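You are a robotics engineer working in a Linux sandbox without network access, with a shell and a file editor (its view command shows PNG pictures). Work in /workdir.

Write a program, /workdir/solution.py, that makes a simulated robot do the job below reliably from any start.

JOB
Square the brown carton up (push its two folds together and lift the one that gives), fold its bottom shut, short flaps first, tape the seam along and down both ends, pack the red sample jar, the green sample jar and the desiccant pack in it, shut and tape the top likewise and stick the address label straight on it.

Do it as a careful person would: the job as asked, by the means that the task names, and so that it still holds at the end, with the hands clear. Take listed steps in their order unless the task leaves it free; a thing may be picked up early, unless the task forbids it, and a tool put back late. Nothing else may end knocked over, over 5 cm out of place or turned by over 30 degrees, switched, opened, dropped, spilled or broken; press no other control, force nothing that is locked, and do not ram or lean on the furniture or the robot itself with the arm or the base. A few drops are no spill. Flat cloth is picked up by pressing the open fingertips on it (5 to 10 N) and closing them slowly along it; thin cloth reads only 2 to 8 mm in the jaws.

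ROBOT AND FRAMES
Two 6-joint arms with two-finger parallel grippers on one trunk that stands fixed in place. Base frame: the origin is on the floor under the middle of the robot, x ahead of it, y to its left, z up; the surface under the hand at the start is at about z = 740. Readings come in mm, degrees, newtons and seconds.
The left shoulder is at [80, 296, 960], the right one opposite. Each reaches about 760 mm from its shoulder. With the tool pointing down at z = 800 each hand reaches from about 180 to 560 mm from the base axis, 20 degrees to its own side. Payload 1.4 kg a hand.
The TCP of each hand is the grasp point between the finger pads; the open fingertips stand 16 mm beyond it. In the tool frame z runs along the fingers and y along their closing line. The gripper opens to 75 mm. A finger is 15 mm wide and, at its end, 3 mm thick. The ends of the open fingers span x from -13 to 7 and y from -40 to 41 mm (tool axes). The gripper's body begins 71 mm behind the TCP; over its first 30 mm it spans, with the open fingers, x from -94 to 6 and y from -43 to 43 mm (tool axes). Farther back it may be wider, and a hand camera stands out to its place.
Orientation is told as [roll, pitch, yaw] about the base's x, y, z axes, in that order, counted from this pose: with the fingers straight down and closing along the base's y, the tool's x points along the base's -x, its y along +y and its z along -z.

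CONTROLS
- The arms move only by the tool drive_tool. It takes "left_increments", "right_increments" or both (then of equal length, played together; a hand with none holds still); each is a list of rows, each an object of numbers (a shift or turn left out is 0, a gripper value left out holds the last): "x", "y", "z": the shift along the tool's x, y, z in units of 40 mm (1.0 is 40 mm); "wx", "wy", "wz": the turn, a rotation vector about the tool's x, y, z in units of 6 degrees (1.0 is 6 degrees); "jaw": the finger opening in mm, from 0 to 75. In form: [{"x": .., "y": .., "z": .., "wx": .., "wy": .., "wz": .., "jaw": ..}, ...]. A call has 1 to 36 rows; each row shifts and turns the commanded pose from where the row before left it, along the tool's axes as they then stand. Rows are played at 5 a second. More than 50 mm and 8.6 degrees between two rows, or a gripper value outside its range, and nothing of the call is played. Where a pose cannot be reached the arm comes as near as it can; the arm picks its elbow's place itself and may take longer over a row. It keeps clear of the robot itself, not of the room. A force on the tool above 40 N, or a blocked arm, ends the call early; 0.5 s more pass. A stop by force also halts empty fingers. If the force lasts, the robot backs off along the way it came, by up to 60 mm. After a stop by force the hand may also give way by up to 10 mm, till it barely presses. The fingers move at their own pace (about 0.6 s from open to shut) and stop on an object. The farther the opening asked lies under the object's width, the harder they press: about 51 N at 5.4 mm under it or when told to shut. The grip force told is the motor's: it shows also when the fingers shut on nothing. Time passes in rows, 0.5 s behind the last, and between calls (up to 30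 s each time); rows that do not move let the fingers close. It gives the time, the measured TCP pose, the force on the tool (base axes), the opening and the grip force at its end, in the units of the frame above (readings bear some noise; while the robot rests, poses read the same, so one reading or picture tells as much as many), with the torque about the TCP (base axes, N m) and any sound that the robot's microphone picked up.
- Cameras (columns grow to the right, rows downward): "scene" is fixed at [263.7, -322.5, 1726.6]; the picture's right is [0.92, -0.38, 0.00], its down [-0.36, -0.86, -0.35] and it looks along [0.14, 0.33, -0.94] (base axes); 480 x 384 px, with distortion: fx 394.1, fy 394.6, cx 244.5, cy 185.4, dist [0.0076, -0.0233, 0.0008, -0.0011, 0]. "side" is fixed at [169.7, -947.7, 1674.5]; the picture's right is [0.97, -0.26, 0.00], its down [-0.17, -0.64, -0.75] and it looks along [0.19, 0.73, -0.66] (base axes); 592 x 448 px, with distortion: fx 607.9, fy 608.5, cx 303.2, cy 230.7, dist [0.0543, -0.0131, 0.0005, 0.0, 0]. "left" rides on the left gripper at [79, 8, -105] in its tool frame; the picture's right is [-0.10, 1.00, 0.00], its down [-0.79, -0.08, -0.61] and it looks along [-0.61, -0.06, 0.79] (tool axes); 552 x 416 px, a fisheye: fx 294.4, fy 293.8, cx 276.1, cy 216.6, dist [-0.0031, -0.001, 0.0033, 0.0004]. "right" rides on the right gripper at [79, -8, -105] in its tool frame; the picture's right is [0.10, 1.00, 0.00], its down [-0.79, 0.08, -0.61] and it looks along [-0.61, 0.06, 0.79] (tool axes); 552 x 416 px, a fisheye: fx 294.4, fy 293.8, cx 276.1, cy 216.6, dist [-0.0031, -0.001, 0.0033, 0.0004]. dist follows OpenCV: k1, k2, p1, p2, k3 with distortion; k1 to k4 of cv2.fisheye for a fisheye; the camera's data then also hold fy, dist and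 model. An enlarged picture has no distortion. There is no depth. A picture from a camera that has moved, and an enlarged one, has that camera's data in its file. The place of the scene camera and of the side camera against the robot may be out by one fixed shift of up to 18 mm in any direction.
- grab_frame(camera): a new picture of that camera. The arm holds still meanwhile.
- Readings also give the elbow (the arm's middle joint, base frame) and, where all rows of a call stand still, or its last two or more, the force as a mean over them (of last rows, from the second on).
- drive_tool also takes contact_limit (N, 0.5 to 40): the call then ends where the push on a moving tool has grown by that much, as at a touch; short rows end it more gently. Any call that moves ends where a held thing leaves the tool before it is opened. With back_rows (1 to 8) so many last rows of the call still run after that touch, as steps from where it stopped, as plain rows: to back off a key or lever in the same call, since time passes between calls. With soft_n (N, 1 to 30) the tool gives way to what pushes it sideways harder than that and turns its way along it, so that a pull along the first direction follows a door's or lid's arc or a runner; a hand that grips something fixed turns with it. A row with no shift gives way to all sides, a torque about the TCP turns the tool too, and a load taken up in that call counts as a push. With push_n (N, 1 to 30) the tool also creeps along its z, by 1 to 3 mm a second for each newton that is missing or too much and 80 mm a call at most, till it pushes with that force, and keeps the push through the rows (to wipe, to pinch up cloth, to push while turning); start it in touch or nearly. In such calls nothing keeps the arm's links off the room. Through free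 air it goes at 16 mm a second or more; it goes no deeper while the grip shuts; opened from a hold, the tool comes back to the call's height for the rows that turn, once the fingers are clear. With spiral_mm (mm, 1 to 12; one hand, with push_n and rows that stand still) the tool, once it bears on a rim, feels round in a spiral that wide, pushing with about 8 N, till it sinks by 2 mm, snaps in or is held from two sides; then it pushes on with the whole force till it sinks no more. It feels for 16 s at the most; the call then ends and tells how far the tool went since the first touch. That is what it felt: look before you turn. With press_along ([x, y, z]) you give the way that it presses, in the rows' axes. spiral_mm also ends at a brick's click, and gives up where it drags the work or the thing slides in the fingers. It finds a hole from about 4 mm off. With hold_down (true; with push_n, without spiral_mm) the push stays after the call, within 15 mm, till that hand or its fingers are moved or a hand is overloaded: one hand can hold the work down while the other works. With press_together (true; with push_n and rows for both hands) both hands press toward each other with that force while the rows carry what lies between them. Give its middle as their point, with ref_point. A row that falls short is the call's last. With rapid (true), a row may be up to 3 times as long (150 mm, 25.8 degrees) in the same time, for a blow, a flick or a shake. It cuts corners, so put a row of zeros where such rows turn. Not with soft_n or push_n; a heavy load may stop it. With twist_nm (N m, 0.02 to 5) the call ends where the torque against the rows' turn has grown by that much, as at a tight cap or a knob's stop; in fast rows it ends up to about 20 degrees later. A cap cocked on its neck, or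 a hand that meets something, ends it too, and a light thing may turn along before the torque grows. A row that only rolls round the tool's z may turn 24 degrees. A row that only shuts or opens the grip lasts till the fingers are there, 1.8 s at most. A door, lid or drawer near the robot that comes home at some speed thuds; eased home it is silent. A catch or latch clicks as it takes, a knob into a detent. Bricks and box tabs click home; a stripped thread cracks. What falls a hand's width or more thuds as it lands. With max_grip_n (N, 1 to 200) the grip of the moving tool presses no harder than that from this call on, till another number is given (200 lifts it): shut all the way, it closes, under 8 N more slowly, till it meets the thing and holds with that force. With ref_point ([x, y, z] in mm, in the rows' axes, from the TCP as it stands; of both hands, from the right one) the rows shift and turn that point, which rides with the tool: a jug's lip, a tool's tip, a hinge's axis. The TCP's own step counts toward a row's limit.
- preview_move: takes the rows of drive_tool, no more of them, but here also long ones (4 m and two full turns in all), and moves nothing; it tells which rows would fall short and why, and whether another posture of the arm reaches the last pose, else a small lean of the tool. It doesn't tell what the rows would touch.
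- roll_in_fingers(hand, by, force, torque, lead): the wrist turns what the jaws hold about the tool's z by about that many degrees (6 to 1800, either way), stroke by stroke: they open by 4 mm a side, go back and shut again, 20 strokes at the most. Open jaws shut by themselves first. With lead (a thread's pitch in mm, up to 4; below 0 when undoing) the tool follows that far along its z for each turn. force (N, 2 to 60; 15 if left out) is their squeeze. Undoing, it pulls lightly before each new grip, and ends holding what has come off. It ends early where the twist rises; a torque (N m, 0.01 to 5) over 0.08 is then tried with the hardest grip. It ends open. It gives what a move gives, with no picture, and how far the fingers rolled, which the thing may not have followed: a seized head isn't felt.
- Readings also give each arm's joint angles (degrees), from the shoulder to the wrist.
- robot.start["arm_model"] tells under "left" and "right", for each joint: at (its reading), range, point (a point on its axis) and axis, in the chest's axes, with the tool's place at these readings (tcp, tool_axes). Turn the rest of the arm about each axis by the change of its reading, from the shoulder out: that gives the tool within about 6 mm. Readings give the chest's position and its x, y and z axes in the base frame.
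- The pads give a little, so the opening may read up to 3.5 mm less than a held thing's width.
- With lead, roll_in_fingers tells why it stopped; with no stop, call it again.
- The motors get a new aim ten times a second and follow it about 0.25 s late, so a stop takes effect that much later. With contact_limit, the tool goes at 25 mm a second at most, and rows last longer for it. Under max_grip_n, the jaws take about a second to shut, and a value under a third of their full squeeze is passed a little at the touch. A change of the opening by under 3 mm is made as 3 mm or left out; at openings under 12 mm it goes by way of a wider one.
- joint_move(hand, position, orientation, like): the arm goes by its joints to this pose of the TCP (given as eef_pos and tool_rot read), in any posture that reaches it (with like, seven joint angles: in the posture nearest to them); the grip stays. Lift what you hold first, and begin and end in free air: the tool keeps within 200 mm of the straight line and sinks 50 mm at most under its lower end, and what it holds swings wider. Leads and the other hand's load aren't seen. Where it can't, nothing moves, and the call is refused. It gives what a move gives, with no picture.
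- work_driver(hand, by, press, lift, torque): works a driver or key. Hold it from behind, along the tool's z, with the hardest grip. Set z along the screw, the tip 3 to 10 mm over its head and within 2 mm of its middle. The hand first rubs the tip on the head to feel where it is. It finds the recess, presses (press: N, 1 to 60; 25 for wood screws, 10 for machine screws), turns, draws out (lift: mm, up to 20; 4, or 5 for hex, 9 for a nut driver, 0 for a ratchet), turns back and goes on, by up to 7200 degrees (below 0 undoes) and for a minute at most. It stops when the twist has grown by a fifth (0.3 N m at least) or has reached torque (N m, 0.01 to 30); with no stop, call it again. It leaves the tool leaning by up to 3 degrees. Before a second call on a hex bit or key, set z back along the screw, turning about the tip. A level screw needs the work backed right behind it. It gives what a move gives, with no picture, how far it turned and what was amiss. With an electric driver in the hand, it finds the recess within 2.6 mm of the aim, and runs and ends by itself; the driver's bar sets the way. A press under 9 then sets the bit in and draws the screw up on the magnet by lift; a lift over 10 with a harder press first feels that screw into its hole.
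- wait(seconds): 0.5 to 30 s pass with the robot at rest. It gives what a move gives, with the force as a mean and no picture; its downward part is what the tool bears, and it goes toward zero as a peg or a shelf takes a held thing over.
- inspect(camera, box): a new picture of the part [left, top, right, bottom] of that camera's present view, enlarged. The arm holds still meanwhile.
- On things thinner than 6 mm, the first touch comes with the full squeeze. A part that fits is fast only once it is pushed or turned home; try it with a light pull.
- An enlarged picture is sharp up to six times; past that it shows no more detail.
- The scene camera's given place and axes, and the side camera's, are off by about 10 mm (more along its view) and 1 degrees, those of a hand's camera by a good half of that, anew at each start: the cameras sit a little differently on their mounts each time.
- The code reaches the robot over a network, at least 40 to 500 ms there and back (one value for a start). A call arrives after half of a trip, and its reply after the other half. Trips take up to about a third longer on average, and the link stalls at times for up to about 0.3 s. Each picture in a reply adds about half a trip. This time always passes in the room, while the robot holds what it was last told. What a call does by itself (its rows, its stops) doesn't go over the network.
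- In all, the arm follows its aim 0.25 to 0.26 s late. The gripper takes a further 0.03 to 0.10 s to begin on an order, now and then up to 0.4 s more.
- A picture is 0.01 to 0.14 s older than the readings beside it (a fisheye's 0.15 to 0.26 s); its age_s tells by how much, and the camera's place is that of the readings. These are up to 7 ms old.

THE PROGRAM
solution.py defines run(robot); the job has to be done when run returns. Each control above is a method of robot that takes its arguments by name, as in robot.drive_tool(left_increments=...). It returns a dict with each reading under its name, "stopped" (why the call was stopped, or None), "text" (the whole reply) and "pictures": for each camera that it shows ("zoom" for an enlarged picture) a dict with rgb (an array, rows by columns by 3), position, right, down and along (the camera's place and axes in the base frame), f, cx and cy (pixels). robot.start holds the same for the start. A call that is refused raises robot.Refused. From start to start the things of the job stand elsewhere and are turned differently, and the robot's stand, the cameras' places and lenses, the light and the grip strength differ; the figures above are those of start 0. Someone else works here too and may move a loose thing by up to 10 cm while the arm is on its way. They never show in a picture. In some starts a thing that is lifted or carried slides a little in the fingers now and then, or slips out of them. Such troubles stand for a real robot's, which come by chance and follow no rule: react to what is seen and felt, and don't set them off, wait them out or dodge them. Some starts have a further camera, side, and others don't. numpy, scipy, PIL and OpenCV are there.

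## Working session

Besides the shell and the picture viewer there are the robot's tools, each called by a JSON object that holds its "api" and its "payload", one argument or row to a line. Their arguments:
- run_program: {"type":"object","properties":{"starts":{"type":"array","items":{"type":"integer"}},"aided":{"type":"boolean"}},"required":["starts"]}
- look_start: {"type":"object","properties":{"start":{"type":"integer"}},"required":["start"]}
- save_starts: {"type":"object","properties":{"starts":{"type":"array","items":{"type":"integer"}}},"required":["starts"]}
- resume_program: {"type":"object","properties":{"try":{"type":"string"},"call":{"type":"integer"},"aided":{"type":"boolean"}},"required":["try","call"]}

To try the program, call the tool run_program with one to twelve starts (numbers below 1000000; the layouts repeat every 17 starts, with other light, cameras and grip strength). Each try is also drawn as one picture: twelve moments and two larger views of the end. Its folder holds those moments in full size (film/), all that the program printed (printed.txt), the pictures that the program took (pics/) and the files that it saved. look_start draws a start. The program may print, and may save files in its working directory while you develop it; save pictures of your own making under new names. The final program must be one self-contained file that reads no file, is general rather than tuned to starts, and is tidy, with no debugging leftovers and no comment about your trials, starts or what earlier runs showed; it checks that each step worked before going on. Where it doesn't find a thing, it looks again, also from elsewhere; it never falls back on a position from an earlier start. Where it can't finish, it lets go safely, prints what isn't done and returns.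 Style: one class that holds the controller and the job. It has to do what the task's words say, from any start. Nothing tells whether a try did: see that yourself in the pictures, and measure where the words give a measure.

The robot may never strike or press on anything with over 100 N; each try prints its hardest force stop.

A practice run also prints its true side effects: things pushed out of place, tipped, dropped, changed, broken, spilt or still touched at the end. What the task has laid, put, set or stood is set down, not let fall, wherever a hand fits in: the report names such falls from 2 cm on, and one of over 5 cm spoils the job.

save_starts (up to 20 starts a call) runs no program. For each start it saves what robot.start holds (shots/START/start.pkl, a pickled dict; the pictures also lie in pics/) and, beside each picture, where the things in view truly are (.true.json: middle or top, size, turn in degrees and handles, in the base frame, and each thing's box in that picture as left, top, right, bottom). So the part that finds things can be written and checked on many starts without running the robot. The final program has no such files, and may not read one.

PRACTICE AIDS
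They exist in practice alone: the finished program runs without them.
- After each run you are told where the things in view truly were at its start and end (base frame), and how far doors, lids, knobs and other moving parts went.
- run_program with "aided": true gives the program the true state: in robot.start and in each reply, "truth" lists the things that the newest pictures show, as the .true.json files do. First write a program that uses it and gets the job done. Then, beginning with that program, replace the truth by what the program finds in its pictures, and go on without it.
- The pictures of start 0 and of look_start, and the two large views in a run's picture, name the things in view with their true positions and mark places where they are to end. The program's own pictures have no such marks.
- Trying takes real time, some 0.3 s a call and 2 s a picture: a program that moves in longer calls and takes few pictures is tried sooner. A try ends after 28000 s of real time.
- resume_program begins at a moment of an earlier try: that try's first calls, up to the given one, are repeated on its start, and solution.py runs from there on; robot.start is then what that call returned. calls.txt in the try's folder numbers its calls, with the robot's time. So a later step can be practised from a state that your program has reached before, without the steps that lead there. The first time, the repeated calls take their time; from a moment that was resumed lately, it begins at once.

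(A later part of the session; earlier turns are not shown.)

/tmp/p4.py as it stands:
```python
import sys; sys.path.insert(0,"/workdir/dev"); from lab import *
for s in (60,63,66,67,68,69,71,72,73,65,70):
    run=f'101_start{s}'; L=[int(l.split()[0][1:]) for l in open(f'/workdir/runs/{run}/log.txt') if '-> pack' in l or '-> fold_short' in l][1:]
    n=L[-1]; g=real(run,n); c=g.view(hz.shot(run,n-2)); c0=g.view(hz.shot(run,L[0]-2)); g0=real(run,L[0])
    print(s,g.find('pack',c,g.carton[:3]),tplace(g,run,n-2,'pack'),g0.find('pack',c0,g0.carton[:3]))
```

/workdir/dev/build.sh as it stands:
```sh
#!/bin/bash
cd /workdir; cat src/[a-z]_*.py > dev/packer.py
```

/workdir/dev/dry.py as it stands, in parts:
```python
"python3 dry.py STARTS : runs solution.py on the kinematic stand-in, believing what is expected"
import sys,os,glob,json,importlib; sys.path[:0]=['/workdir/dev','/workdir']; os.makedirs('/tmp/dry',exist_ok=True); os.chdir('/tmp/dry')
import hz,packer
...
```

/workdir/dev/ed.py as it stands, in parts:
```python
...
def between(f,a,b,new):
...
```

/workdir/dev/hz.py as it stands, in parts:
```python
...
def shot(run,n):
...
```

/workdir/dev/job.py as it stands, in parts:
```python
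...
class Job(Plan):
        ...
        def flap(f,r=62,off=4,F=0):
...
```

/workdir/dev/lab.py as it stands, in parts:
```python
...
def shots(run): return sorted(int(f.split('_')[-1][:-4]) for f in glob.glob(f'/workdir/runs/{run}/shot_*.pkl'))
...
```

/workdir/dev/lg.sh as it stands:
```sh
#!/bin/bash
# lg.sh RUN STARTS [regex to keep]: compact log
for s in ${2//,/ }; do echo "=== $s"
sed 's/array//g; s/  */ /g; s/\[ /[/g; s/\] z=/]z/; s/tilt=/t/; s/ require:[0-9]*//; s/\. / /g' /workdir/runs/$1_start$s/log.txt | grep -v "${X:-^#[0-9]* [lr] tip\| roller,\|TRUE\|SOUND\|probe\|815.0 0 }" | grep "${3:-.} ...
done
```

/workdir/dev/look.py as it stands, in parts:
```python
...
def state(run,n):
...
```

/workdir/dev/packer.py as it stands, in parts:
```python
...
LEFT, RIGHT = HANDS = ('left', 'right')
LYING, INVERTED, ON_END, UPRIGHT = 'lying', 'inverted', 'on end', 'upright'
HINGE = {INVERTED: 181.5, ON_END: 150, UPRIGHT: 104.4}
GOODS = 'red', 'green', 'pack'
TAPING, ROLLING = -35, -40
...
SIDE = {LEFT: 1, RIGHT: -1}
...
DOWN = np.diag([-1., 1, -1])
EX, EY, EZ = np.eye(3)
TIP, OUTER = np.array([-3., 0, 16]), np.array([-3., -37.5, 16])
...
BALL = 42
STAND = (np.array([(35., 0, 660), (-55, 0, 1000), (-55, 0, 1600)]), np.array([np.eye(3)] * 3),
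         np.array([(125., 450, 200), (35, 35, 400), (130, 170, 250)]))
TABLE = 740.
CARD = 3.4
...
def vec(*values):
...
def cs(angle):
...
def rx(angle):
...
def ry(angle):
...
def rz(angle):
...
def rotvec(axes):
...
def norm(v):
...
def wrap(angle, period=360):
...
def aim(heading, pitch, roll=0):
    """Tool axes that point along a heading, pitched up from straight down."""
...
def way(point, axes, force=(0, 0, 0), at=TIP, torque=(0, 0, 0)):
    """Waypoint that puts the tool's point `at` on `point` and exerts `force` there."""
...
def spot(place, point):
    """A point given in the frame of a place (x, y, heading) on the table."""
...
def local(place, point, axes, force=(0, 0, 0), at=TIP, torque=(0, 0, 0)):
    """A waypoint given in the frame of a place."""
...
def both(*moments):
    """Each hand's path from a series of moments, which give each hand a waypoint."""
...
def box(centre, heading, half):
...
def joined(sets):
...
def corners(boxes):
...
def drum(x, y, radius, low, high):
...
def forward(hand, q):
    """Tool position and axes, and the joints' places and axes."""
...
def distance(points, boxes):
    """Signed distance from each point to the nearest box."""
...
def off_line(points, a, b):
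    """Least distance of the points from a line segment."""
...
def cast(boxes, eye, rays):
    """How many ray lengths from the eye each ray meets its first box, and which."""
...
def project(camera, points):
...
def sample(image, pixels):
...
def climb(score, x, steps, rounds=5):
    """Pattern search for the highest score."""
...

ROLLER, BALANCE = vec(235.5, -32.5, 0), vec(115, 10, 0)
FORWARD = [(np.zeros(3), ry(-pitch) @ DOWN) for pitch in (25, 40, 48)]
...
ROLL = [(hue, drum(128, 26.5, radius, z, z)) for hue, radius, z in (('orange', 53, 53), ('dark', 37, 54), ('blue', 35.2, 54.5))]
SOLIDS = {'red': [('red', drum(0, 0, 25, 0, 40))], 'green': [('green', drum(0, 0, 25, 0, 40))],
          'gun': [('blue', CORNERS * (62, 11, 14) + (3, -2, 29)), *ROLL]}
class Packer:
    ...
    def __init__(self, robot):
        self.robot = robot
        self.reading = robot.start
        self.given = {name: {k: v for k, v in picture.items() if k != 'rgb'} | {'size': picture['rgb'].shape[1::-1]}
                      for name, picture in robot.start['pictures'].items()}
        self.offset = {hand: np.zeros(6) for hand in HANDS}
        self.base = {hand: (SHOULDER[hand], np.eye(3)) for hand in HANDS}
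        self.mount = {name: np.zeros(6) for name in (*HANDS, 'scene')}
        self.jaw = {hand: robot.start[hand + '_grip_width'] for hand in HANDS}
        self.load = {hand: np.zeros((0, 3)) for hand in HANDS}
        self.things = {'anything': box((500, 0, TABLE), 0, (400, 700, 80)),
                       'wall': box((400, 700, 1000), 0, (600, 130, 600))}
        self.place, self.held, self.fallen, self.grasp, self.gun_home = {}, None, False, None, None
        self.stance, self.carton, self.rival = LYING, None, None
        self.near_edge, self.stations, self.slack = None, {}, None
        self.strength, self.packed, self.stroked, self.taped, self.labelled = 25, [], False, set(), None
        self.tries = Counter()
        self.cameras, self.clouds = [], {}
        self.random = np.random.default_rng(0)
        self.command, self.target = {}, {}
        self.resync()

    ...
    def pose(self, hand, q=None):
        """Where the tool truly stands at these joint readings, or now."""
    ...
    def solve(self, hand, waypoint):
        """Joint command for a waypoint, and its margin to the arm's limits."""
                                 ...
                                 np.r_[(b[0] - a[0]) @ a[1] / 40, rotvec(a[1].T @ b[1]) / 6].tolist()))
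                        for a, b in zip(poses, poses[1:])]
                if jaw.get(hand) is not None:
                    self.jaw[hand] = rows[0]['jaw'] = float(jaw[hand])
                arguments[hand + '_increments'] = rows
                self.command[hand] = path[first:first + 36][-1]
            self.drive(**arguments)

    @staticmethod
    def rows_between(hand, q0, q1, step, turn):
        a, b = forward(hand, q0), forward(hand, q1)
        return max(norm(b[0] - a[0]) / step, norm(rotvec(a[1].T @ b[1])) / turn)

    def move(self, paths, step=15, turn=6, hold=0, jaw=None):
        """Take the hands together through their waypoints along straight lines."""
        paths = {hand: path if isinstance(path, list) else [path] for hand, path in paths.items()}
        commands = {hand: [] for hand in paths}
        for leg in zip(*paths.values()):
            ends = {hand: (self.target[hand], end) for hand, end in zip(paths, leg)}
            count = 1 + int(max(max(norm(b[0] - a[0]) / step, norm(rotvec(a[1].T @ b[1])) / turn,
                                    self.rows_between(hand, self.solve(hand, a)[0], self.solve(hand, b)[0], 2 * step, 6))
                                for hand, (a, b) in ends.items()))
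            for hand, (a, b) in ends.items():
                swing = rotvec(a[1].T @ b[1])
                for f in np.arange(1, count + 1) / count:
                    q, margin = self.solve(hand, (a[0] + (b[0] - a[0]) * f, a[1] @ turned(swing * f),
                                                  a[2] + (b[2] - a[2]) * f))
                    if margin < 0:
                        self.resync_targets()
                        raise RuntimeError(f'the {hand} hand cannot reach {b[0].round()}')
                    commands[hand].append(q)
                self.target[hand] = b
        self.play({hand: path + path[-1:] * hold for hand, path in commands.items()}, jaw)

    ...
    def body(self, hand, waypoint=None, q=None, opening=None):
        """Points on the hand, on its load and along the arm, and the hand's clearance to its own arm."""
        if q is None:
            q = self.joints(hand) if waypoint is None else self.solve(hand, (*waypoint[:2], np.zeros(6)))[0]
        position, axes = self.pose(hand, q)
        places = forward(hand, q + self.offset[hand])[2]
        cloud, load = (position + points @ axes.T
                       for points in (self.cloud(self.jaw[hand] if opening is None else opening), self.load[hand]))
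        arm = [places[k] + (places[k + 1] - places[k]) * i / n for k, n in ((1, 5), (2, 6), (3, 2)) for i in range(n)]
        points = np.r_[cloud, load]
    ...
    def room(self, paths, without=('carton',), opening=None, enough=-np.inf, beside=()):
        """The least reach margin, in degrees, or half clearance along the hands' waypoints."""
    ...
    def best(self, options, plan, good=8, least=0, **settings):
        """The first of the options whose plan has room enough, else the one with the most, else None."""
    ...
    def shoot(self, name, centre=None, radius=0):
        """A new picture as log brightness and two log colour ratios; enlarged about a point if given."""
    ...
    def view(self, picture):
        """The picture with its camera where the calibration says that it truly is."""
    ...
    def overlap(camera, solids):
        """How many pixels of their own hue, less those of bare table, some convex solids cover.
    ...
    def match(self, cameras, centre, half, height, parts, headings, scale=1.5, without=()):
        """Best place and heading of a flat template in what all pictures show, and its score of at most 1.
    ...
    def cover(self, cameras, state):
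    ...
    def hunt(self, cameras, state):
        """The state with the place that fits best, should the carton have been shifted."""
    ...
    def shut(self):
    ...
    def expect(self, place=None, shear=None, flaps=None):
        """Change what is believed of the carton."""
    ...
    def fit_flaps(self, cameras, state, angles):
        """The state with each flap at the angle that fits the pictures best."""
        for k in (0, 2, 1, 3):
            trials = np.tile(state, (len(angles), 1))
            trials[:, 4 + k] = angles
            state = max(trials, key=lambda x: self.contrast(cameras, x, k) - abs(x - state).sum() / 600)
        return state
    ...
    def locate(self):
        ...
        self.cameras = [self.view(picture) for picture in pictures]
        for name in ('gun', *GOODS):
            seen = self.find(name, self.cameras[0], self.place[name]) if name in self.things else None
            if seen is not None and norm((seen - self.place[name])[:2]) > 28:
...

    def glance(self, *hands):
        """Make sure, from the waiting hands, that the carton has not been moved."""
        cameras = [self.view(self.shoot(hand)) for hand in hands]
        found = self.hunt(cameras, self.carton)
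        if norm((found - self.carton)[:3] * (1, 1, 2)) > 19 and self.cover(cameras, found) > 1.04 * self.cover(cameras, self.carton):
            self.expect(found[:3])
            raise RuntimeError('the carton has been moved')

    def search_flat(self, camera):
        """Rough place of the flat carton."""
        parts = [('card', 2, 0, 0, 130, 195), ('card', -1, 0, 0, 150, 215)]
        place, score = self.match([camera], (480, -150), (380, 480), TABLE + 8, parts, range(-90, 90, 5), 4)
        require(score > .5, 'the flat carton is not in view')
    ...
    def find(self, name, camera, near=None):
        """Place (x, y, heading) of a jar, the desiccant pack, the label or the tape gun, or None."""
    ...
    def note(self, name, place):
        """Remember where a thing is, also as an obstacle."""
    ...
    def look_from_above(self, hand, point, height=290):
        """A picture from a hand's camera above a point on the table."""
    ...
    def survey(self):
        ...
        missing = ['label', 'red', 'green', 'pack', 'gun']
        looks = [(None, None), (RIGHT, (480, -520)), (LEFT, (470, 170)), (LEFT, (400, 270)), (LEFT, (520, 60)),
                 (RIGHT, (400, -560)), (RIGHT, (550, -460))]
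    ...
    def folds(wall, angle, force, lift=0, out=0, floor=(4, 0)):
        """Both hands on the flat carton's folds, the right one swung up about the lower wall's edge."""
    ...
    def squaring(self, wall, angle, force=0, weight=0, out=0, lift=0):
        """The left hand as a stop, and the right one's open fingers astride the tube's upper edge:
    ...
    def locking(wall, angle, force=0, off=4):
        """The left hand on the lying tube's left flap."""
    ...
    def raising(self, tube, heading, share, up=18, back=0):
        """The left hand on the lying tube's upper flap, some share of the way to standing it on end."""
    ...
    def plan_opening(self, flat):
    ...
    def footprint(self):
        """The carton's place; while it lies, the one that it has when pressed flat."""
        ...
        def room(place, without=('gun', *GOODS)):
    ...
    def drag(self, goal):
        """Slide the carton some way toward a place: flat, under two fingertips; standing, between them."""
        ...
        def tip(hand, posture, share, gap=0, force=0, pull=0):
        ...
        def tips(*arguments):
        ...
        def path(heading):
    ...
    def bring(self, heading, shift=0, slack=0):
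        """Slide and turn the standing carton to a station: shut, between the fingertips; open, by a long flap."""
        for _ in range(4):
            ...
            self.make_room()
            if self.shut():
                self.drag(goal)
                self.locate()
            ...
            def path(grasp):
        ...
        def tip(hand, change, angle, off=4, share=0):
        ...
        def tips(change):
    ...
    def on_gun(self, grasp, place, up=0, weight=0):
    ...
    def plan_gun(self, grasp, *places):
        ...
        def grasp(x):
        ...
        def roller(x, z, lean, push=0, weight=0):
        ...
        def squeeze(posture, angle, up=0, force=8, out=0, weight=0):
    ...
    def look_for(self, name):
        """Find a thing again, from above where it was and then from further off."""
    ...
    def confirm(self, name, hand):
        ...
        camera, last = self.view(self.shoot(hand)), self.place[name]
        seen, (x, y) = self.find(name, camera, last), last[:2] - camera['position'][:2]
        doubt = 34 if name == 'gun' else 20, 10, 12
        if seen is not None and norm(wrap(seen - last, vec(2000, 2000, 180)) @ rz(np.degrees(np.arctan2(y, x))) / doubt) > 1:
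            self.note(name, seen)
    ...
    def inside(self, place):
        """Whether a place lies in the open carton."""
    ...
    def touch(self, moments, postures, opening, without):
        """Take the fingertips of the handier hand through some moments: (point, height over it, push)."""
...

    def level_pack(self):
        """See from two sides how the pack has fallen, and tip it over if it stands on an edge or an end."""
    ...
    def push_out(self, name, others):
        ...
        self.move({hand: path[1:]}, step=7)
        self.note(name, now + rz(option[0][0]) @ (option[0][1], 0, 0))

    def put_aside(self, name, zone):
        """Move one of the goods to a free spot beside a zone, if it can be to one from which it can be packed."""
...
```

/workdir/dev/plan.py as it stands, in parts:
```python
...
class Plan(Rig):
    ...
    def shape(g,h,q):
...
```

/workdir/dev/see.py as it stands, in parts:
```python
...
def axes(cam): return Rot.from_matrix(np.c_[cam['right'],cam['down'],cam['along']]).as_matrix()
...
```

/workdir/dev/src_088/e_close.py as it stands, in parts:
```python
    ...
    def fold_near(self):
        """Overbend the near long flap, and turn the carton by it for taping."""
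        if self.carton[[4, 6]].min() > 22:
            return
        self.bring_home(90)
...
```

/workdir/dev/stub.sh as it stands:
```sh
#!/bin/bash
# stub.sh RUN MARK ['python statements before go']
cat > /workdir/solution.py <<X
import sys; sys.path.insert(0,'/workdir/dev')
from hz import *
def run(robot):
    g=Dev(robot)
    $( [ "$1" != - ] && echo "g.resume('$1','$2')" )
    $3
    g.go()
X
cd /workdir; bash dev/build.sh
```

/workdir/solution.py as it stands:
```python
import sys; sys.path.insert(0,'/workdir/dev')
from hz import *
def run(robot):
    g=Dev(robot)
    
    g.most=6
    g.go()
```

View /tmp/m.png

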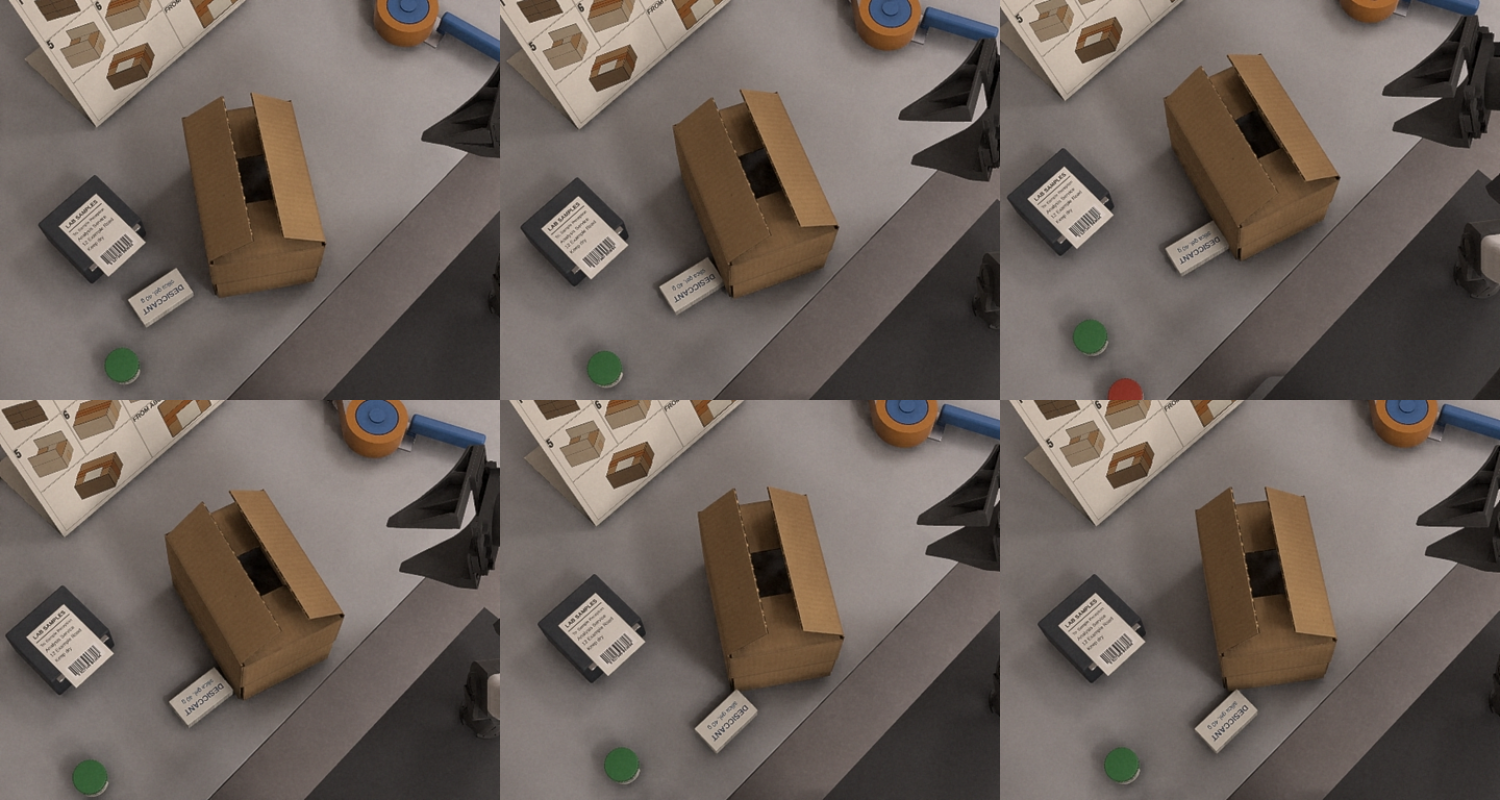

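```bash
cd /workdir; cat > /tmp/e2.py <<'X'
import sys,re; sys.path.insert(0,'/workdir/dev'); from ed import *
between(A,"STAND = (np.array","TABLE = 740.","")
sub(A,"ROLLER, BALANCE =","""PLATFORM = box((35, 0, 660), 0, (125, 450, 200))
STAND = joined([PLATFORM, box((-55, 0, 1000), 0, (35, 35, 400)), box((-55, 0, 1600), 0, (130, 170, 250))])
ROLLER, BALANCE =""")
between(B,"        position, axes = self.pose(hand, q)\n        places","    @staticmethod\n    def apart",'''        shape = self.cloud(self.jaw[hand] if opening is None else opening)
        (position, axes), read = self.pose(hand, q), forward(hand, q)
        places = forward(hand, q + self.offset[hand])[2]
        cloud, load = (position + points @ axes.T for points in (shape, self.load[hand]))
        arm = [places[k] + (places[k + 1] - places[k]) * i / n for k, n in ((1, 5), (2, 6), (3, 2)) for i in range(n)]
        points = np.r_[cloud, load]
        own = min(off_line(points, places[0] - 100 * EZ, places[0]) - 65, off_line(points, *places[1:3]) - 45,
                  distance(read[0] + shape @ read[1].T, PLATFORM).min() - 4)
        return cloud, load, np.array([*arm, places[4]]), own

''')
sub(B,"and the hand's clearance to its own arm.","and the hand's clearance to the robot.")
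sub(C,'''        """The state with each flap at the angle that fits the pictures best."""
        for k in (0, 2, 1, 3):
            trials = np.tile(state, (len(angles), 1))
            trials[:, 4 + k] = angles
''','''        """The state with each flap at the angle that fits the pictures best; short flaps lie under folded long ones."""
        for k in (0, 2, 1, 3):
            trials = np.tile(state, (len(angles), 1))
            trials[:, 4 + k] = 88 if k % 2 and state[[4, 6]].min() > 22 else angles
''')
between(C,"    def glance(","    def search_flat(",'''    def glance(self, *hands):
        """Make sure, from the waiting hands, that the carton has not been moved, unless a full look has just shown that."""
        if norm(self.carton[:3] - self.doubted) > 4:
            cameras = [self.view(self.shoot(hand)) for hand in hands]
            found = self.hunt(cameras, self.carton)
            gain = self.cover(cameras, found) - 1.04 * self.cover(cameras, self.carton)
            if norm((found - self.carton)[:3] * (1, 1, 2)) > 19 and gain > 0:
                self.doubted = self.carton[:3].copy()
                self.expect(found[:3])
                raise RuntimeError('the carton has been moved')

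''')
sub(B,"self.stance, self.carton, self.rival = LYING, None, None","self.stance, self.carton, self.rival, self.doubted = LYING, None, None, np.zeros(3)")
sub(D,"        for name in ('gun', *GOODS):\n            if name in self.things and distance(zone","        for name in ('gun', *GOODS) * 2:\n            if name in self.things and distance(zone")
sub(E,"""a station: shut, between the fingertips; open, by a long flap.""","""a station: folded, between the fingertips; open, by a long flap.""")
sub(E,"            if self.shut():\n                self.drag(goal)","            if self.carton[[4, 6]].min() > 22:\n                self.drag(goal)")
sub(F,"""        self.note(name, now + rz(option[0][0]) @ (option[0][1], 0, 0))
""","""        self.note(name, now + rz(option[0][0]) @ (option[0][1], 0, 0))
        self.look_for(name)
""")
X
python3 /tmp/e2.py; bash dev/build.sh; W=190 X=zzzz bash dev/lg.sh 104 84 '#6[0-9] \|#7[0-9] \|#8[0-9] ' | cut -c1-190;  W=190 X=zzzz bash dev/lg.sh 104 79 '#29[0-3] '; grep -A3 "#241 .*inspect" runs/104_start78/log.txt; grep "sight\|SOUND" runs/104_start78/log.txt | head -14; sed -n 1172p dev/packer.py; sed -n 74,81p runs/104_start84/calls.txt
cat > /tmp/p5.py <<'X'
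import sys; sys.path.insert(0,"/workdir/dev"); from lab import *
ims=[cv2.resize(hz.shot(r,k)['rgb'][...,::-1],(500,400)) for r,k in (('104_start78',239),('104_start84',64),('104_start84',81),('104_start79',292),('104_start79',max(k for k in shots('104_start79') if k<291)),('104_start78',284))]
cv2.imwrite('/tmp/m.png',np.vstack([np.hstack(ims[:3]),np.hstack(ims[3:])]))
X
python3 /tmp/p5.py
```

```text
=== 84

#63 STOP stopped in row 23 (left hand): the arm was blocked (hand on something outside); the commanded pose is now the measured one
#63 TROUBLE stopped in row 23 (left hand): the arm was blocked (hand on something outside); the commanded pose is now the measured one open_flat:1222 drag:1155 move:391 play:365 drive:349
#64 snap [457 -206.6 -88 ]z746 t0
#64 l tip=[451.2 -99.9 752.4] e=[0 0 0.] er=[0 0 0.] F=[0.7 -0.6 0.2] w=0.0
#64 r tip=[461.4 -311.1 755.5] e=[0 0 0.] er=[0 0 0.] F=[0 -0.4 0.9] w=0.0
#74 seen [458 -206 2 2 0 5 -1 0] | [456.6 -205.6 -88 ]z746 t0? >open_flat
#80 STOP stopped in row 12 (left hand): the force on the tool passed its limit at 40 N (the readings are from after the stop); the commanded pose is now the me
#80 TROUBLE stopped in row 12 (left hand): the force on the tool passed its limit at 40 N (the readings are from after the stop); the commanded pose is open_flat:1225 open_tube:1172 move:391
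#81 snap [453.5 -206.5 -88 ]z746 t0
#81 l tip=[423.4 -7.5 743.8] e=[0 0 0.] er=[0 0 0.] F=[0.4 0.9 0.2] w=0.0
#81 r tip=[442 -403.8 741.1] e=[0 0 0.] er=[0 0 0.] F=[-0.5 -0.2 -0.2] w=0.0
=== 79

#291 TROUBLE the red is not in the fingers pack:1749 carry:1635
#292 snap bbf=90 fbf=90 lbf=90 rbf=90 rw=89 [477.6 -114.2 143.6]z792 t90
#292 l tip=[366.5 305.4 1017.1] e=[1.5 0.9 -3.4] er=[0.2 0.9 -0 ] F=[1.4 1.4 0.9] w=74.9
#292 r tip=[483.7 137.5 766.2] e=[0 2.4 6.8] er=[0.2 -0 -0 ] F=[-3.8 -4.2 1.3] w=0.0
#241 t=541 -> inspect_tape
   tape [29 30 27 31]
   tape [98 98 99 91]
   tape [77 66 67 71 33 -2 -2  0 -3  1 -2 -4 -3 -3 -1 -3 -1 23 69]
   sight False [38.   0.8  6.2] [0.  0.1 0. ] was [35.  0.  0.] [0.  0.1 0. ]
   sight True [32.8  1.5  6.2] [ 0. -3. -0.] was [38.   0.8  6.2] [0.  0.1 0. ]
#213 SOUND heard: rip
#214 SOUND heard: rip
#216 SOUND heard: rip
#220 SOUND heard: snap
#221 SOUND heard: rip
#222 SOUND heard: rip
#226 SOUND heard: rip
#227 SOUND heard: rip
#228 SOUND heard: snap
   sight False [38.8  0.2  7.5] [ 0.  -0.2  0. ] was [35.  0.  0.] [ 0.  -0.2  0. ]
   sight True [38.   1.9  7.5] [ 0.  -1.4  0. ] was [38.8  0.2  7.5] [ 0.  -0.2  0. ]
#262 SOUND heard: rip

74 140.0 s grab_frame
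75 144.4 s drive_tool
76 147.9 s drive_tool
77 148.0 s grab_frame
78 148.1 s grab_frame
79 151.5 s drive_tool
80 154.4 s drive_tool
81 154.5 s inspectTraceback (most recent call last):
  File "/tmp/p5.py", line 2, in <module>
    ims=[cv2.resize(hz.shot(r,k)['rgb'][...,::-1],(500,400)) for r,k in (('104_start78',239),('104_start84',64),('104_start84',81),('104_start79',292),('104_start79',max(k for k in shots('104_start79') if k<291)),('104_start78',284))]
                    ~~~~~~~^^^^^
  File "/workdir/dev/hz.py", line 10, in shot
    n,p,t=pickle.load(open(f'/workdir/runs/{run}/shot_{n}.pkl','rb')); p['rgb']=cv2.imdecode(p.pop('png'),1); return Packer.develop(p,p['name'],p['joints'])
                      ~~~~^^^^^^^^^^^^^^^^^^^^^^^^^^^^^^^^^^^^^^^^^^
FileNotFoundError: [Errno 2] No such file or directory: '/workdir/runs/104_start84/shot_64.pkl'
```

View /tmp/m.png

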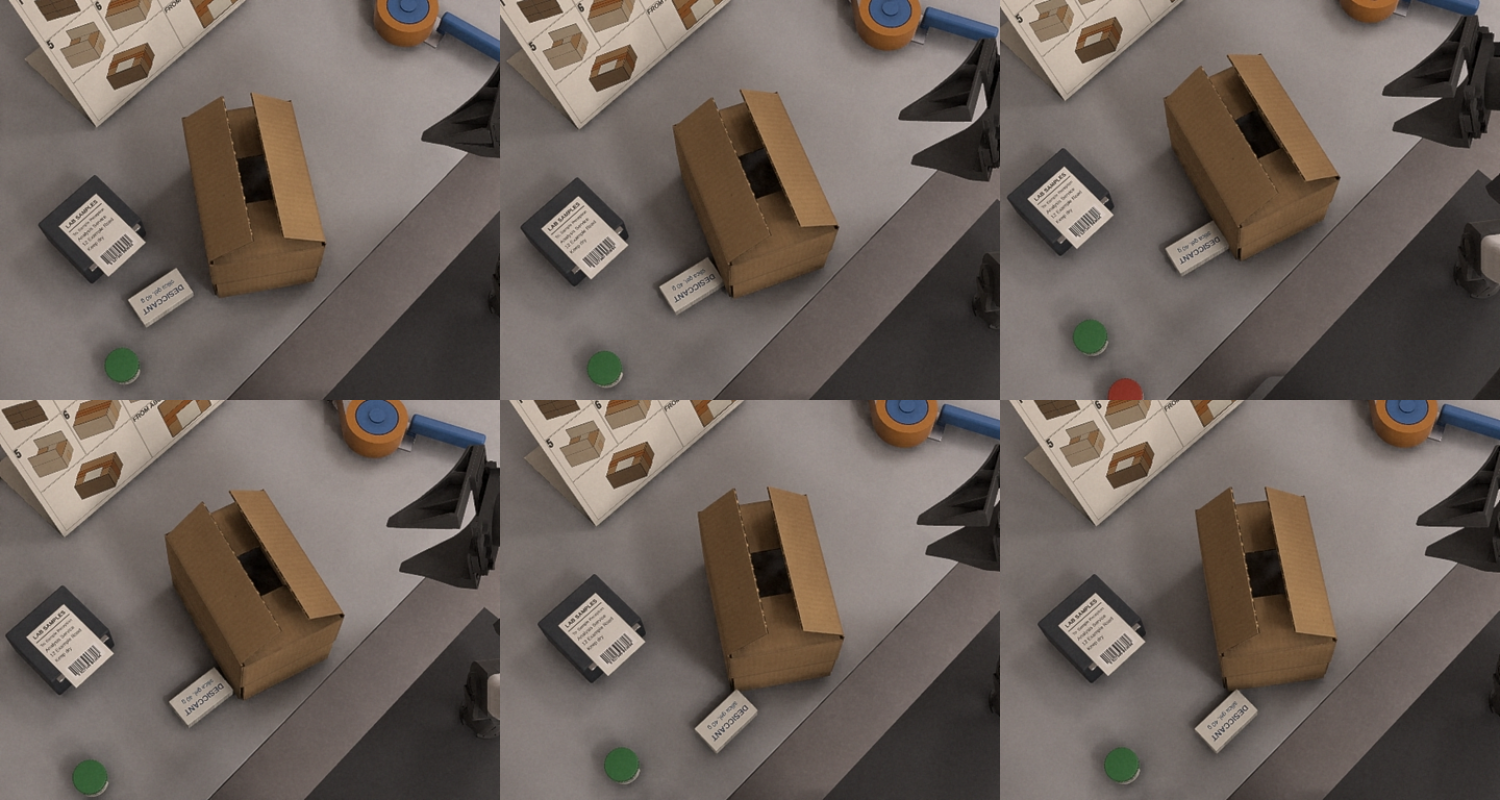

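```bash
cd /workdir; grep -n '.\{121,\}' src/*.py | sed 's/^src\///; s/_[a-z]*.py//'
```

```text
a:275:ROLL = [(hue, drum(128, 26.5, radius, z, z)) for hue, radius, z in (('orange', 53, 53), ('dark', 37, 54), ('blue', 35.2, 54.5))]
b:69:        halted = [hand for hand in HANDS if self.reading['stopped'] or hand + ' hand out of reach' in self.reading['text']]
b:102:                                    self.rows_between(hand, self.solve(hand, a)[0], self.solve(hand, b)[0], 2 * step, 6))
c:12:            reply = self.robot.inspect(camera=name, box=np.r_[middle - half, middle + half].round().astype(int).tolist())
c:18:        red, green, blue = np.log(cv2.GaussianBlur(picture['rgb'].astype(np.float32), (0, 0), .7) + 4).transpose(2, 0, 1)
c:76:        normals *= (np.sign((normals * (project(camera, points + out) - pixels)).sum(1)) / (norm(normals) + 1e-9))[:, None]
c:155:            hidden = sum(np.isfinite(cast(boxes, camera['position'], rays)[0]).reshape(points.shape[:2]) for boxes in without)
c:281:        """Make sure, from the waiting hands, that the carton has not been moved, unless a full look has just shown that."""
c:301:        lines = np.array([[[(x, side + y, 8) for y in (-10, 0, 10)] for side in (35, -35)] for x in (-120, -100, -80, 80, 100, 120)])
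c:302:        return np.nansum([sample(camera['light'], project(camera, spot(place, lines))) @ (1, -2, 1) @ (1, -1) for camera in cameras]) < 0
c:340:        sigma = [30, 30, 3] + [1, 1, 1, 3, 3, 3] * 2 + [4, 4, 5, .5, .5, .5] * 2 + [14, 14, 18, 1, 1, 1, 4, 2, 2, 6, .5, 1]
c:355:        light, bare = np.array([[sample(image, project(camera, points)) for image in (camera['light'], camera['hues']['bare'])]
c:402:            shaded = self.match([camera], self.carton, (80, 115), height, [('bare', *part[1:]) for part in parts], headings)
c:409:            place = climb(lambda x: self.overlap(camera, [(hue, spot(x, p)) for hue, p in SOLIDS[name]]), place, steps)[0]
c:440:                camera = self.look_from_above(hand, vec(*point, TABLE), 350) if hand else self.view(self.shoot('scene', vec(490, 140, TABLE), 330))
d:20:                RIGHT: local(wall, point, ry(-lift / 4) @ rx(36 if weight else 25) @ DOWN, (0, force, -weight), OUTER, (-.061 * weight, 0, 0))}
d:38:        return local(place, point, tilt @ aim(heading, min(87, 74 + 50 * share - back / 8 * (share == 0)), 90), at=(0, 0, back))
d:70:        return abs(self.carton[2]) > 20 or self.room(self.plan_opening(self.footprint()), ('carton', 'gun', *GOODS), 0) < -1
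d:131:            point, out = (105 * side + 9 * EZ, EZ) if flat else (side * (118.4, 83.4, 0) + (HINGE[self.stance] - 22) * EZ, side)
d:134:            return way(here, aim(*posture), pull * (there - here) / (norm(there - here) + .05) - force * rz(first[2]) @ out)
d:140:            lambda posture: {hand: [tip(hand, posture, f, gap, 6) for f in (0, 1) for gap in (0, clear)]}, opening=0) for hand in HANDS}
d:146:        self.move(both(tips(0, 1), tips(0, 0, 6), *(tips(f, 0, 6, .6 + 3 * flat) for f in np.linspace(0, 1, 6))), step=10, hold=2)
d:185:        self.move(both(*(self.squaring(wall, angle, 3.2 / cs(angle)[1]) for angle in np.linspace(shear, aimed, 8))), step=8)
d:201:        self.move({LEFT: [self.locking(wall, angle, min(5, 2 + angle / 5)) for angle in range(0, 106, 5)]}, step=8, hold=2)
d:224:            return [self.raising(tube, heading + 8, 0, -10, 60), at(0, 3), *map(at, np.linspace(.05, 1, 11)), at(1, -3), at(1, 0, 60)]
e:23:            if norm((now - goal) * (.7, 1, 2.5)) < self.slack + slack and now[0] > self.near_edge + 85 * (heading == TAPING):
e:40:                return {hand: [at(0, 30, 45), at(0, 0), *(at(f, 4) for f in np.linspace(0, 1, 6)), at(1, -2), at(1, 30, 45)]}
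e:174:            return self.overlap(camera, [(hue, position + (points - 29 * EZ - shift) @ turn @ axes.T) for hue, points in ROLL])
e:182:        self.move({RIGHT: [self.on_gun(self.grasp, place, 12, 4.3), self.on_gun(self.grasp, place)]}, step=8, turn=4, hold=1)
e:190:        self.touch([(start, 40, 0), (start, 0, 0), (end, 0, 0), (end, 40, 0)], product((-30, 0, -60), (25, 45)), 0, ('gun',))
e:215:            gap = min(distance(zone, bounds).min(), distance(corners(bounds).reshape(-1, 3), self.things['placard']).min())
e:216:            return gap > 2 * margin and all(self.room(self.plan_gun(grasp, place), ('gun',), 62) > margin for grasp in grasps)
e:276:        self.move({RIGHT: [roller(-106, 14, 35), roller(-112, 26, 42), roller(-146, 22, 50), roller(-146, -16, 55)]}, step=6)
e:320:            return {hand: local(place, (0, side * (83.4 + out), height), axes[hand], (0, -side * force, weight), (-5, 0, 16))
e:324:            return both(*(squeeze(posture, *moment) for moment in ((0, 15, 0, 30), (0,), (45,), (90, -3), (90, 15, 0, 30))))
f:24:        if seen is not None and norm(wrap(seen - last, vec(2000, 2000, 180)) @ rz(np.degrees(np.arctan2(y, x))) / doubt) > 1:
f:30:        return self.stance == UPRIGHT and (abs(vec(*(place - self.carton[:3])[:2], 0) @ rz(self.carton[2])) < (115, 80, 1)).all()
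f:35:        return local(place, up * EZ + ((-17, 0, 19) if name == 'pack' else (0, 0, 30)), aim(0, max(pitch, up / 3.5 - 27)), at=(-4, 0, 2))
f:43:        return self.best([vec(*place[:2], heading) for heading in headings], partial(self.plan_grasp, name, hand, pitch),
f:89:        self.fallen = score > .25 and height > 24 and not self.inside(place) and self.tries[self.stance, 'level_pack'] % 4
f:101:        """Push a thing with the fingers' straight edge to where it is easier to grasp; they may reach under the label."""
f:111:            return min(there, 45) + 5 * min(halfway, 0) - np.hypot(x - 380, y - 60) / 4 - 9 * max(self.near_edge + 50 - x, 0)
f:125:            option = self.best(options, plan, good=2, least=least, without=(name, 'feeder'), beside=[feeder], opening=opening)
g:19:            return {LEFT: [local(feeder, (x, 0, z), aim(0, *option[1:])) for x, z in ((-95, 82), (-40, 72), (-70, 84), (-110, 160))]}
g:74:            self.touch([(spot(place, (x * way_along, 0, top)), *moment) for x in np.linspace(-48, 48, 6) for moment in dab],
```

```bash
cd /workdir; cp -r src dev/src_104b; cat > /tmp/e3.py <<'X'
import sys,re; sys.path.insert(0,'/workdir/dev'); from ed import *
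FILES=dict(a=A,b=B,c=C,d=D,e=E,f=F,g=G)
R={
('a',275,1):'''ROLL = [(hue, drum(128, 26.5, radius, z, z))
        for hue, radius, z in (('orange', 53, 53), ('dark', 37, 54), ('blue', 35.2, 54.5))]''',
('b',69,1):'''        halted = [hand for hand in HANDS
                  if self.reading['stopped'] or hand + ' hand out of reach' in self.reading['text']]''',
('b',101,3):'''            count = 1 + int(max(self.rows_along(hand, a, b, step, turn) for hand, (a, b) in ends.items()))''',
('c',12,1):'''            part = np.r_[middle - half, middle + half].round().astype(int)
            reply = self.robot.inspect(camera=name, box=part.tolist())''',
('c',18,1):'''        smooth = cv2.GaussianBlur(picture['rgb'].astype(np.float32), (0, 0), .7)
        red, green, blue = np.log(smooth + 4).transpose(2, 0, 1)''',
('c',76,1):'''        outward = np.sign((normals * (project(camera, points + out) - pixels)).sum(1))
        normals *= (outward / (norm(normals) + 1e-9))[:, None]''',
('c',155,2):'''            hidden = sum(np.isfinite(cast(boxes, camera['position'], rays)[0]) for boxes in without)
            seen = np.broadcast_to(hidden == 0, len(rays)).reshape(points.shape[:2])
            colours = {name: np.minimum(image, hues[name] * seen) for name, image in colours.items()}''',
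('c',281,1):'''        """Make sure, from the waiting hands, that the carton has not been moved; a full look overrules this."""''',
('c',301,2):'''        lines = spot(place, [[[(x, side + y, 8) for y in (-10, 0, 10)] for side in (35, -35)]
                             for x in (-120, -100, -80, 80, 100, 120)])
        darkness = [sample(camera['light'], project(camera, lines)) @ (1, -2, 1) for camera in cameras]
        return np.nansum(np.array(darkness) @ (1, -1)) < 0''',
('c',340,1):'''        joints, mount, fixed = [1, 1, 1, 3, 3, 3], [4, 4, 5, .5, .5, .5], [14, 14, 18, 1, 1, 1]
        sigma = [30, 30, 3] + joints * 2 + mount * 2 + fixed + [4, 2, 2, 6, .5, 1]''',
('c',355,2):'''        light, bare = np.array([[sample(image, project(camera, points))
                                 for image in (camera['light'], camera['hues']['bare'])]
                                for camera in cameras]).swapaxes(0, 1)''',
('c',402,1):'''            parts = [('bare', *part[1:]) for part in parts]
            shaded = self.match([camera], self.carton, (80, 115), height, parts, headings)''',
('c',408,2):'''            place = climb(lambda x: self.overlap(camera, [(hue, spot(x, points)) for hue, points in SOLIDS[name]]),
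                          place, (8, 8, 4 * (name == 'gun')))[0]''',
('c',440,1):'''                camera = (self.look_from_above(hand, vec(*point, TABLE), 350) if hand else
                          self.view(self.shoot('scene', vec(*point, TABLE), 330)))''',
('d',19,2):'''        axes = ry(-lift / 4) @ rx(36 if weight else 25) @ DOWN
        return {LEFT: self.folds(wall, 0, force, lift, out / 2)[LEFT],
                RIGHT: local(wall, point, axes, (0, force, -weight), OUTER, (-.061 * weight, 0, 0))}''',
('d',38,1):'''        pitch = min(87, 74 + 50 * share - back / 8 * (share == 0))
        return local(place, point, tilt @ aim(heading, pitch, 90), at=(0, 0, back))''',
('d',70,1):'''        room = self.room(self.plan_opening(self.footprint()), ('carton', 'gun', *GOODS), 0)
        return abs(self.carton[2]) > 20 or room < -1''',
('d',131,1):'''            point = 105 * side + 9 * EZ if flat else side * (118.4, 83.4, 0) + (HINGE[self.stance] - 22) * EZ
            out = EZ if flat else side''',
('d',134,1):'''            onward = (there - here) / (norm(there - here) + .05)
            return way(here, aim(*posture), pull * onward - force * rz(first[2]) @ out)''',
('d',140,1):'''            lambda posture: {hand: [tip(hand, posture, f, gap, 6) for f in (0, 1) for gap in (0, clear)]},
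            opening=0) for hand in HANDS}''',
('d',146,1):'''        sliding = [tips(f, 0, 6, .6 + 3 * flat) for f in np.linspace(0, 1, 6)]
        self.move(both(tips(0, 1), tips(0, 0, 6), *sliding), step=10, hold=2)''',
('d',185,1):'''        rising = [self.squaring(wall, angle, 3.2 / cs(angle)[1]) for angle in np.linspace(shear, aimed, 8)]
        self.move(both(*rising), step=8)''',
('d',201,1):'''        folding = [self.locking(wall, angle, min(5, 2 + angle / 5)) for angle in range(0, 106, 5)]
        self.move({LEFT: folding}, step=8, hold=2)''',
('d',224,1):'''            return [self.raising(tube, heading + 8, 0, -10, 60), at(0, 3), *map(at, np.linspace(.05, 1, 11)),
                    at(1, -3), at(1, 0, 60)]''',
('e',23,1):'''            near = norm((now - goal) * (.7, 1, 2.5)) < self.slack + slack
            if near and now[0] > self.near_edge + 85 * (heading == TAPING):''',
('e',40,1):'''                sliding = [at(f, 4) for f in np.linspace(0, 1, 6)]
                return {hand: [at(0, 30, 45), at(0, 0), *sliding, at(1, -2), at(1, 30, 45)]}''',
('e',174,1):'''            return self.overlap(camera, [(hue, position + (points - 29 * EZ - shift) @ turn @ axes.T)
                                         for hue, points in ROLL])''',
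('e',182,1):'''        lowering = [self.on_gun(self.grasp, place, 12, 4.3), self.on_gun(self.grasp, place)]
        self.move({RIGHT: lowering}, step=8, turn=4, hold=1)''',
('e',190,1):'''        self.shove('gun', start, end, product((-30, 0, -60), (25, 45)))''',
('e',215,2):'''            behind = distance(corners(bounds).reshape(-1, 3), self.things['placard']).min()
            return (min(distance(zone, bounds).min(), behind) > 2 * margin
                    and all(self.room(self.plan_gun(grasp, place), ('gun',), 62) > margin for grasp in grasps))''',
('e',276,1):'''        round_corner = [roller(-106, 14, 35), roller(-112, 26, 42), roller(-146, 22, 50), roller(-146, -16, 55)]
        self.move({RIGHT: round_corner}, step=6)''',
('e',320,2):'''            return {hand: local(place, (0, side * (83.4 + out), height), axes[hand], (0, -side * force, weight),
                                at=(-5, 0, 16)) for hand, side in SIDE.items()}''',
('e',324,1):'''            moments = (0, 15, 0, 30), (0,), (45,), (90, -3), (90, 15, 0, 30)
            return both(*(squeeze(posture, *moment) for moment in moments))''',
('f',22,3):'''        seen, (x, y) = self.find(name, camera, last), last[:2] - camera['position'][:2]
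        sight, doubt = rz(np.degrees(np.arctan2(y, x))), (34 if name == 'gun' else 20, 10, 12)
        if seen is not None and norm(wrap(seen - last, vec(2000, 2000, 180)) @ sight / doubt) > 1:''',
('f',30,1):'''        offset = vec(*(place - self.carton[:3])[:2], 0) @ rz(self.carton[2])
        return self.stance == UPRIGHT and (abs(offset[:2]) < (115, 80)).all()''',
('f',35,1):'''        point = up * EZ + ((-17, 0, 19) if name == 'pack' else (0, 0, 30))
        return local(place, point, aim(0, max(pitch, up / 3.5 - 27)), at=(-4, 0, 2))''',
('f',43,2):'''        places = [vec(*place[:2], heading) for heading in headings]
        return self.best(places, partial(self.plan_grasp, name, hand, pitch), least=least, without=(name,),
                         opening=68, beside=beside)''',
('f',89,1):'''        again = self.tries[self.stance, 'level_pack'] % 4 > 0
        self.fallen = again and score > .25 and height > 24 and not self.inside(place)''',
('f',101,1):'''        """Push a thing with the fingers' straight edge to where it is easier to grasp."""''',
('f',111,1):'''            brink = max(self.near_edge + 50 - x, 0)
            return min(there, 45) + 5 * min(halfway, 0) - np.hypot(x - 380, y - 60) / 4 - 9 * brink''',
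('f',125,1):'''            option = self.best(options, plan, 2, least, without=(name, 'feeder'), beside=[feeder], opening=opening)''',
('g',19,1):'''            points = (-95, 0, 82), (-40, 0, 72), (-70, 0, 84), (-110, 0, 160)
            return {LEFT: [local(feeder, point, aim(0, *option[1:])) for point in points]}''',
('g',74,2):'''            points = [spot(place, (x * way_along, 0, top)) for x in np.linspace(-48, 48, 6)]
            self.touch([(point, *moment) for point in points for moment in dab],
                       [(place[2], pitch) for pitch in (15, 30)], opening, ('carton',))''',
}
for (k,n,c),new in sorted(R.items(),key=lambda x:(x[0][0],-x[0][1])):
    L=open(FILES[k]).read().split('\n'); L[n-1:n-1+c]=new.split('\n'); open(FILES[k],'w').write('\n'.join(L))
sub(B,"    def move(self, paths","""    def rows_along(self, hand, a, b, step, turn):
        commanded = self.rows_between(hand, self.solve(hand, a)[0], self.solve(hand, b)[0], 2 * step, 6)
        return max(norm(b[0] - a[0]) / step, norm(rotvec(a[1].T @ b[1])) / turn, commanded)

    def move(self, paths""")
sub(C,"looks = [(None, None), (RIGHT, (480, -520)), (LEFT, (470, 170)), (LEFT, (400, 270)), (LEFT, (520, 60)),","looks = [(None, (490, 140)), (RIGHT, (480, -520)), (LEFT, (470, 170)), (LEFT, (400, 270)), (LEFT, (520, 60)),")
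sub(F,"""            self.touch([(start, 40, 0), (start, 0, 0), (end, 0, 0), (end, 40, 0)],
                       product((0, -30, 30, 60, -60), (20, 40, 55)), 0, ('pack',))""","""            self.shove('pack', start, end, product((0, -30, 30, 60, -60), (20, 40, 55)))""")
sub(F,"    def level_pack(self):","""    def shove(self, name, start, end, postures):
        self.touch([(start, 40, 0), (start, 0, 0), (end, 0, 0), (end, 40, 0)], postures, 0, (name,))

    def level_pack(self):""")
X
python3 /tmp/e3.py; bash dev/build.sh; diff -r dev/src_104b src | grep '^<' | awk 'length<=122' | cut -c1-150; awk 'length>120' dev/packer.py; python3 -m pyflakes dev/packer.py 2>&1 | head; python3 /tmp/p4.py | head -3
```

```text
<             count = 1 + int(max(max(norm(b[0] - a[0]) / step, norm(rotvec(a[1].T @ b[1])) / turn,
<                                 for hand, (a, b) in ends.items()))
<             colours = {name: np.minimum(image, hues[name] * (hidden == 0)) for name, image in colours.items()}
<             steps = (8, 8, 4 * (name == 'gun'))
<         looks = [(None, None), (RIGHT, (480, -520)), (LEFT, (470, 170)), (LEFT, (400, 270)), (LEFT, (520, 60)),
<                     for hand, side in SIDE.items()}
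<         doubt = 34 if name == 'gun' else 20, 10, 12
<                          least=least, without=(name,), opening=68, beside=beside)
<             self.touch([(start, 40, 0), (start, 0, 0), (end, 0, 0), (end, 40, 0)],
<                        product((0, -30, 30, 60, -60), (20, 40, 55)), 0, ('pack',))
python3.13: No module named pyflakes
60 [ 467.4 -163.8   90. ] (array([ 465., -165.,   89.]), 387) [ 372.  -286.7    0. ]
63 [ 454.5 -166.9   90. ] (array([ 457., -166.,   91.]), 448) None
66 [468.8 -98.7  90. ] (array([470., -98., -91.]), 384) [ 401.3 -262.     0. ]
```

```bash
cd /workdir; bash dev/stub.sh - - "g.most=6"; (J=1 timeout 560 python3 dev/dry.py 0,1,2,3,4,5,6,7,8 > /tmp/d1.txt 2>&1 &  J=1 timeout 560 python3 dev/dry.py 9,10,11,12,13,14,15,16 > /tmp/d2.txt 2>&1; wait); cat /tmp/d1.txt /tmp/d2.txt | grep -v "OFFSET\|carry\|^ gun\|^ drag\|== end" | cut -c1-170
```

```text
-- start 0
  tight roll_flap 1361 {'HH': -3}
  tight roll_flap 1363 {'HH': -12}
  tight fold_far 1382 {'HH': -7}
  tight roll_quarter 1617 {'r:reach': 4}
  tight roll_flap 1361 {'HH': -2}
  tight roll_flap 1363 {'HH': -12}
  tight fold_far 1382 {'HH': -5}
  tight fold_pair 1352 {'HH': 4}
The carton is packed, taped and labelled.
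-- start 1
The carton is packed, taped and labelled.
-- start 2
  tight touch 1696 {'r:gun': -22}
#7 TROUBLE no posture fits open_flat:1248 make_room:1129 ready_gun:1504 shift_gun:61 shift_gun:1475 choose:546 require:49
  tight touch 1696 {'r:gun': -22}
#17 TROUBLE no posture fits open_flat:1248 make_room:1129 ready_gun:1504 shift_gun:61 shift_gun:1475 choose:546 require:49
  tight touch 1696 {'r:gun': -22}
#27 TROUBLE no posture fits open_flat:1248 make_room:1129 ready_gun:1504 shift_gun:61 shift_gun:1475 choose:546 require:49
  tight touch 1696 {'r:gun': -22}
#37 TROUBLE no posture fits open_flat:1248 make_room:1129 ready_gun:1504 shift_gun:61 shift_gun:1475 choose:546 require:49
  tight touch 1696 {'r:gun': -22}
#47 TROUBLE no posture fits open_flat:1248 make_room:1129 ready_gun:1504 shift_gun:61 shift_gun:1475 choose:546 require:49
  tight touch 1696 {'r:gun': -22}
#57 TROUBLE no posture fits open_flat:1248 make_room:1129 ready_gun:1504 shift_gun:61 shift_gun:1475 choose:546 require:49
  tight touch 1696 {'r:gun': -22}
#67 TROUBLE no posture fits open_flat:1248 make_room:1129 ready_gun:1504 shift_gun:61 shift_gun:1475 choose:546 require:49
halted
-- start 3
  tight roll_quarter 1610 {'r:reach': 3}
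  tight roll_quarter 1615 {'r:reach': 4}
  tight roll_quarter 1617 {'r:reach': 3}
The carton is packed, taped and labelled.
-- start 4
  tight open_tube 1209 {'l:pack': 2}
The carton is packed, taped and labelled.
-- start 5
The carton is packed, taped and labelled.
-- start 6
The carton is packed, taped and labelled.
-- start 7
  tight lock_tube 1237 {'l:self': 2}
  tight lock_tube 1239 {'l:self': 4}
  tight roll_quarter 1617 {'l:feeder': 3}
  tight push_out 1756 {'l:pack': -11}
  tight push_out 1756 {'l:pack': -11}
  tight push_out 1756 {'r:pack': -12}
  tight push_out 1756 {'r:pack': -11}
  tight push_out 1756 {'l:pack': -11}
  tight push_out 1756 {'l:pack': -12}
  tight push_out 1756 {'l:pack': -12, 'l:reach': 1}
  tight roll_flap 1363 {'l:feeder': 3}
  tight fold_far 1382 {'l:feeder': 2}
  tight overbend 1367 {'l:feeder': 2}
  tight overbend 1368 {'l:feeder': 2}
  tight fold_far 1388 {'l:feeder': 3}
The carton is packed, taped and labelled.
-- start 8
The carton is packed, taped and labelled.
-- start 9
  tight take_gun 1429 {'r:reach': 4}
  tight tape 1535 {'r:reach': 4}
  tight lay_gun 1458 {'r:reach': 4}
  tight lay_gun 1461 {'r:reach': 4}
  tight roll_quarter 1617 {'r:reach': 3}
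  tight take_gun 1429 {'r:reach': 4}
  tight tape 1535 {'r:reach': 4}
  tight lay_gun 1458 {'r:reach': 4}
  tight lay_gun 1461 {'r:reach': 4}
The carton is packed, taped and labelled.
-- start 10
  tight roll_quarter 1617 {'r:reach': 4}
The carton is packed, taped and labelled.
-- start 11
The carton is packed, taped and labelled.
-- start 12
  tight roll_quarter 1610 {'r:reach': 3}
  tight roll_quarter 1617 {'l:feeder': 1, 'r:reach': 3}
The carton is packed, taped and labelled.
-- start 13
  tight overbend 1367 {'l:feeder': 1}
  tight overbend 1368 {'l:feeder': 1}
The carton is packed, taped and labelled.
-- start 14
  tight take_label 1829 {'l:placard': 0}
The carton is packed, taped and labelled.
-- start 15
  tight push_out 1756 {'l:pack': -11}
  tight stick_label 1860 {'HH': -1}
The carton is packed, taped and labelled.
-- start 16
The carton is packed, taped and labelled.
```

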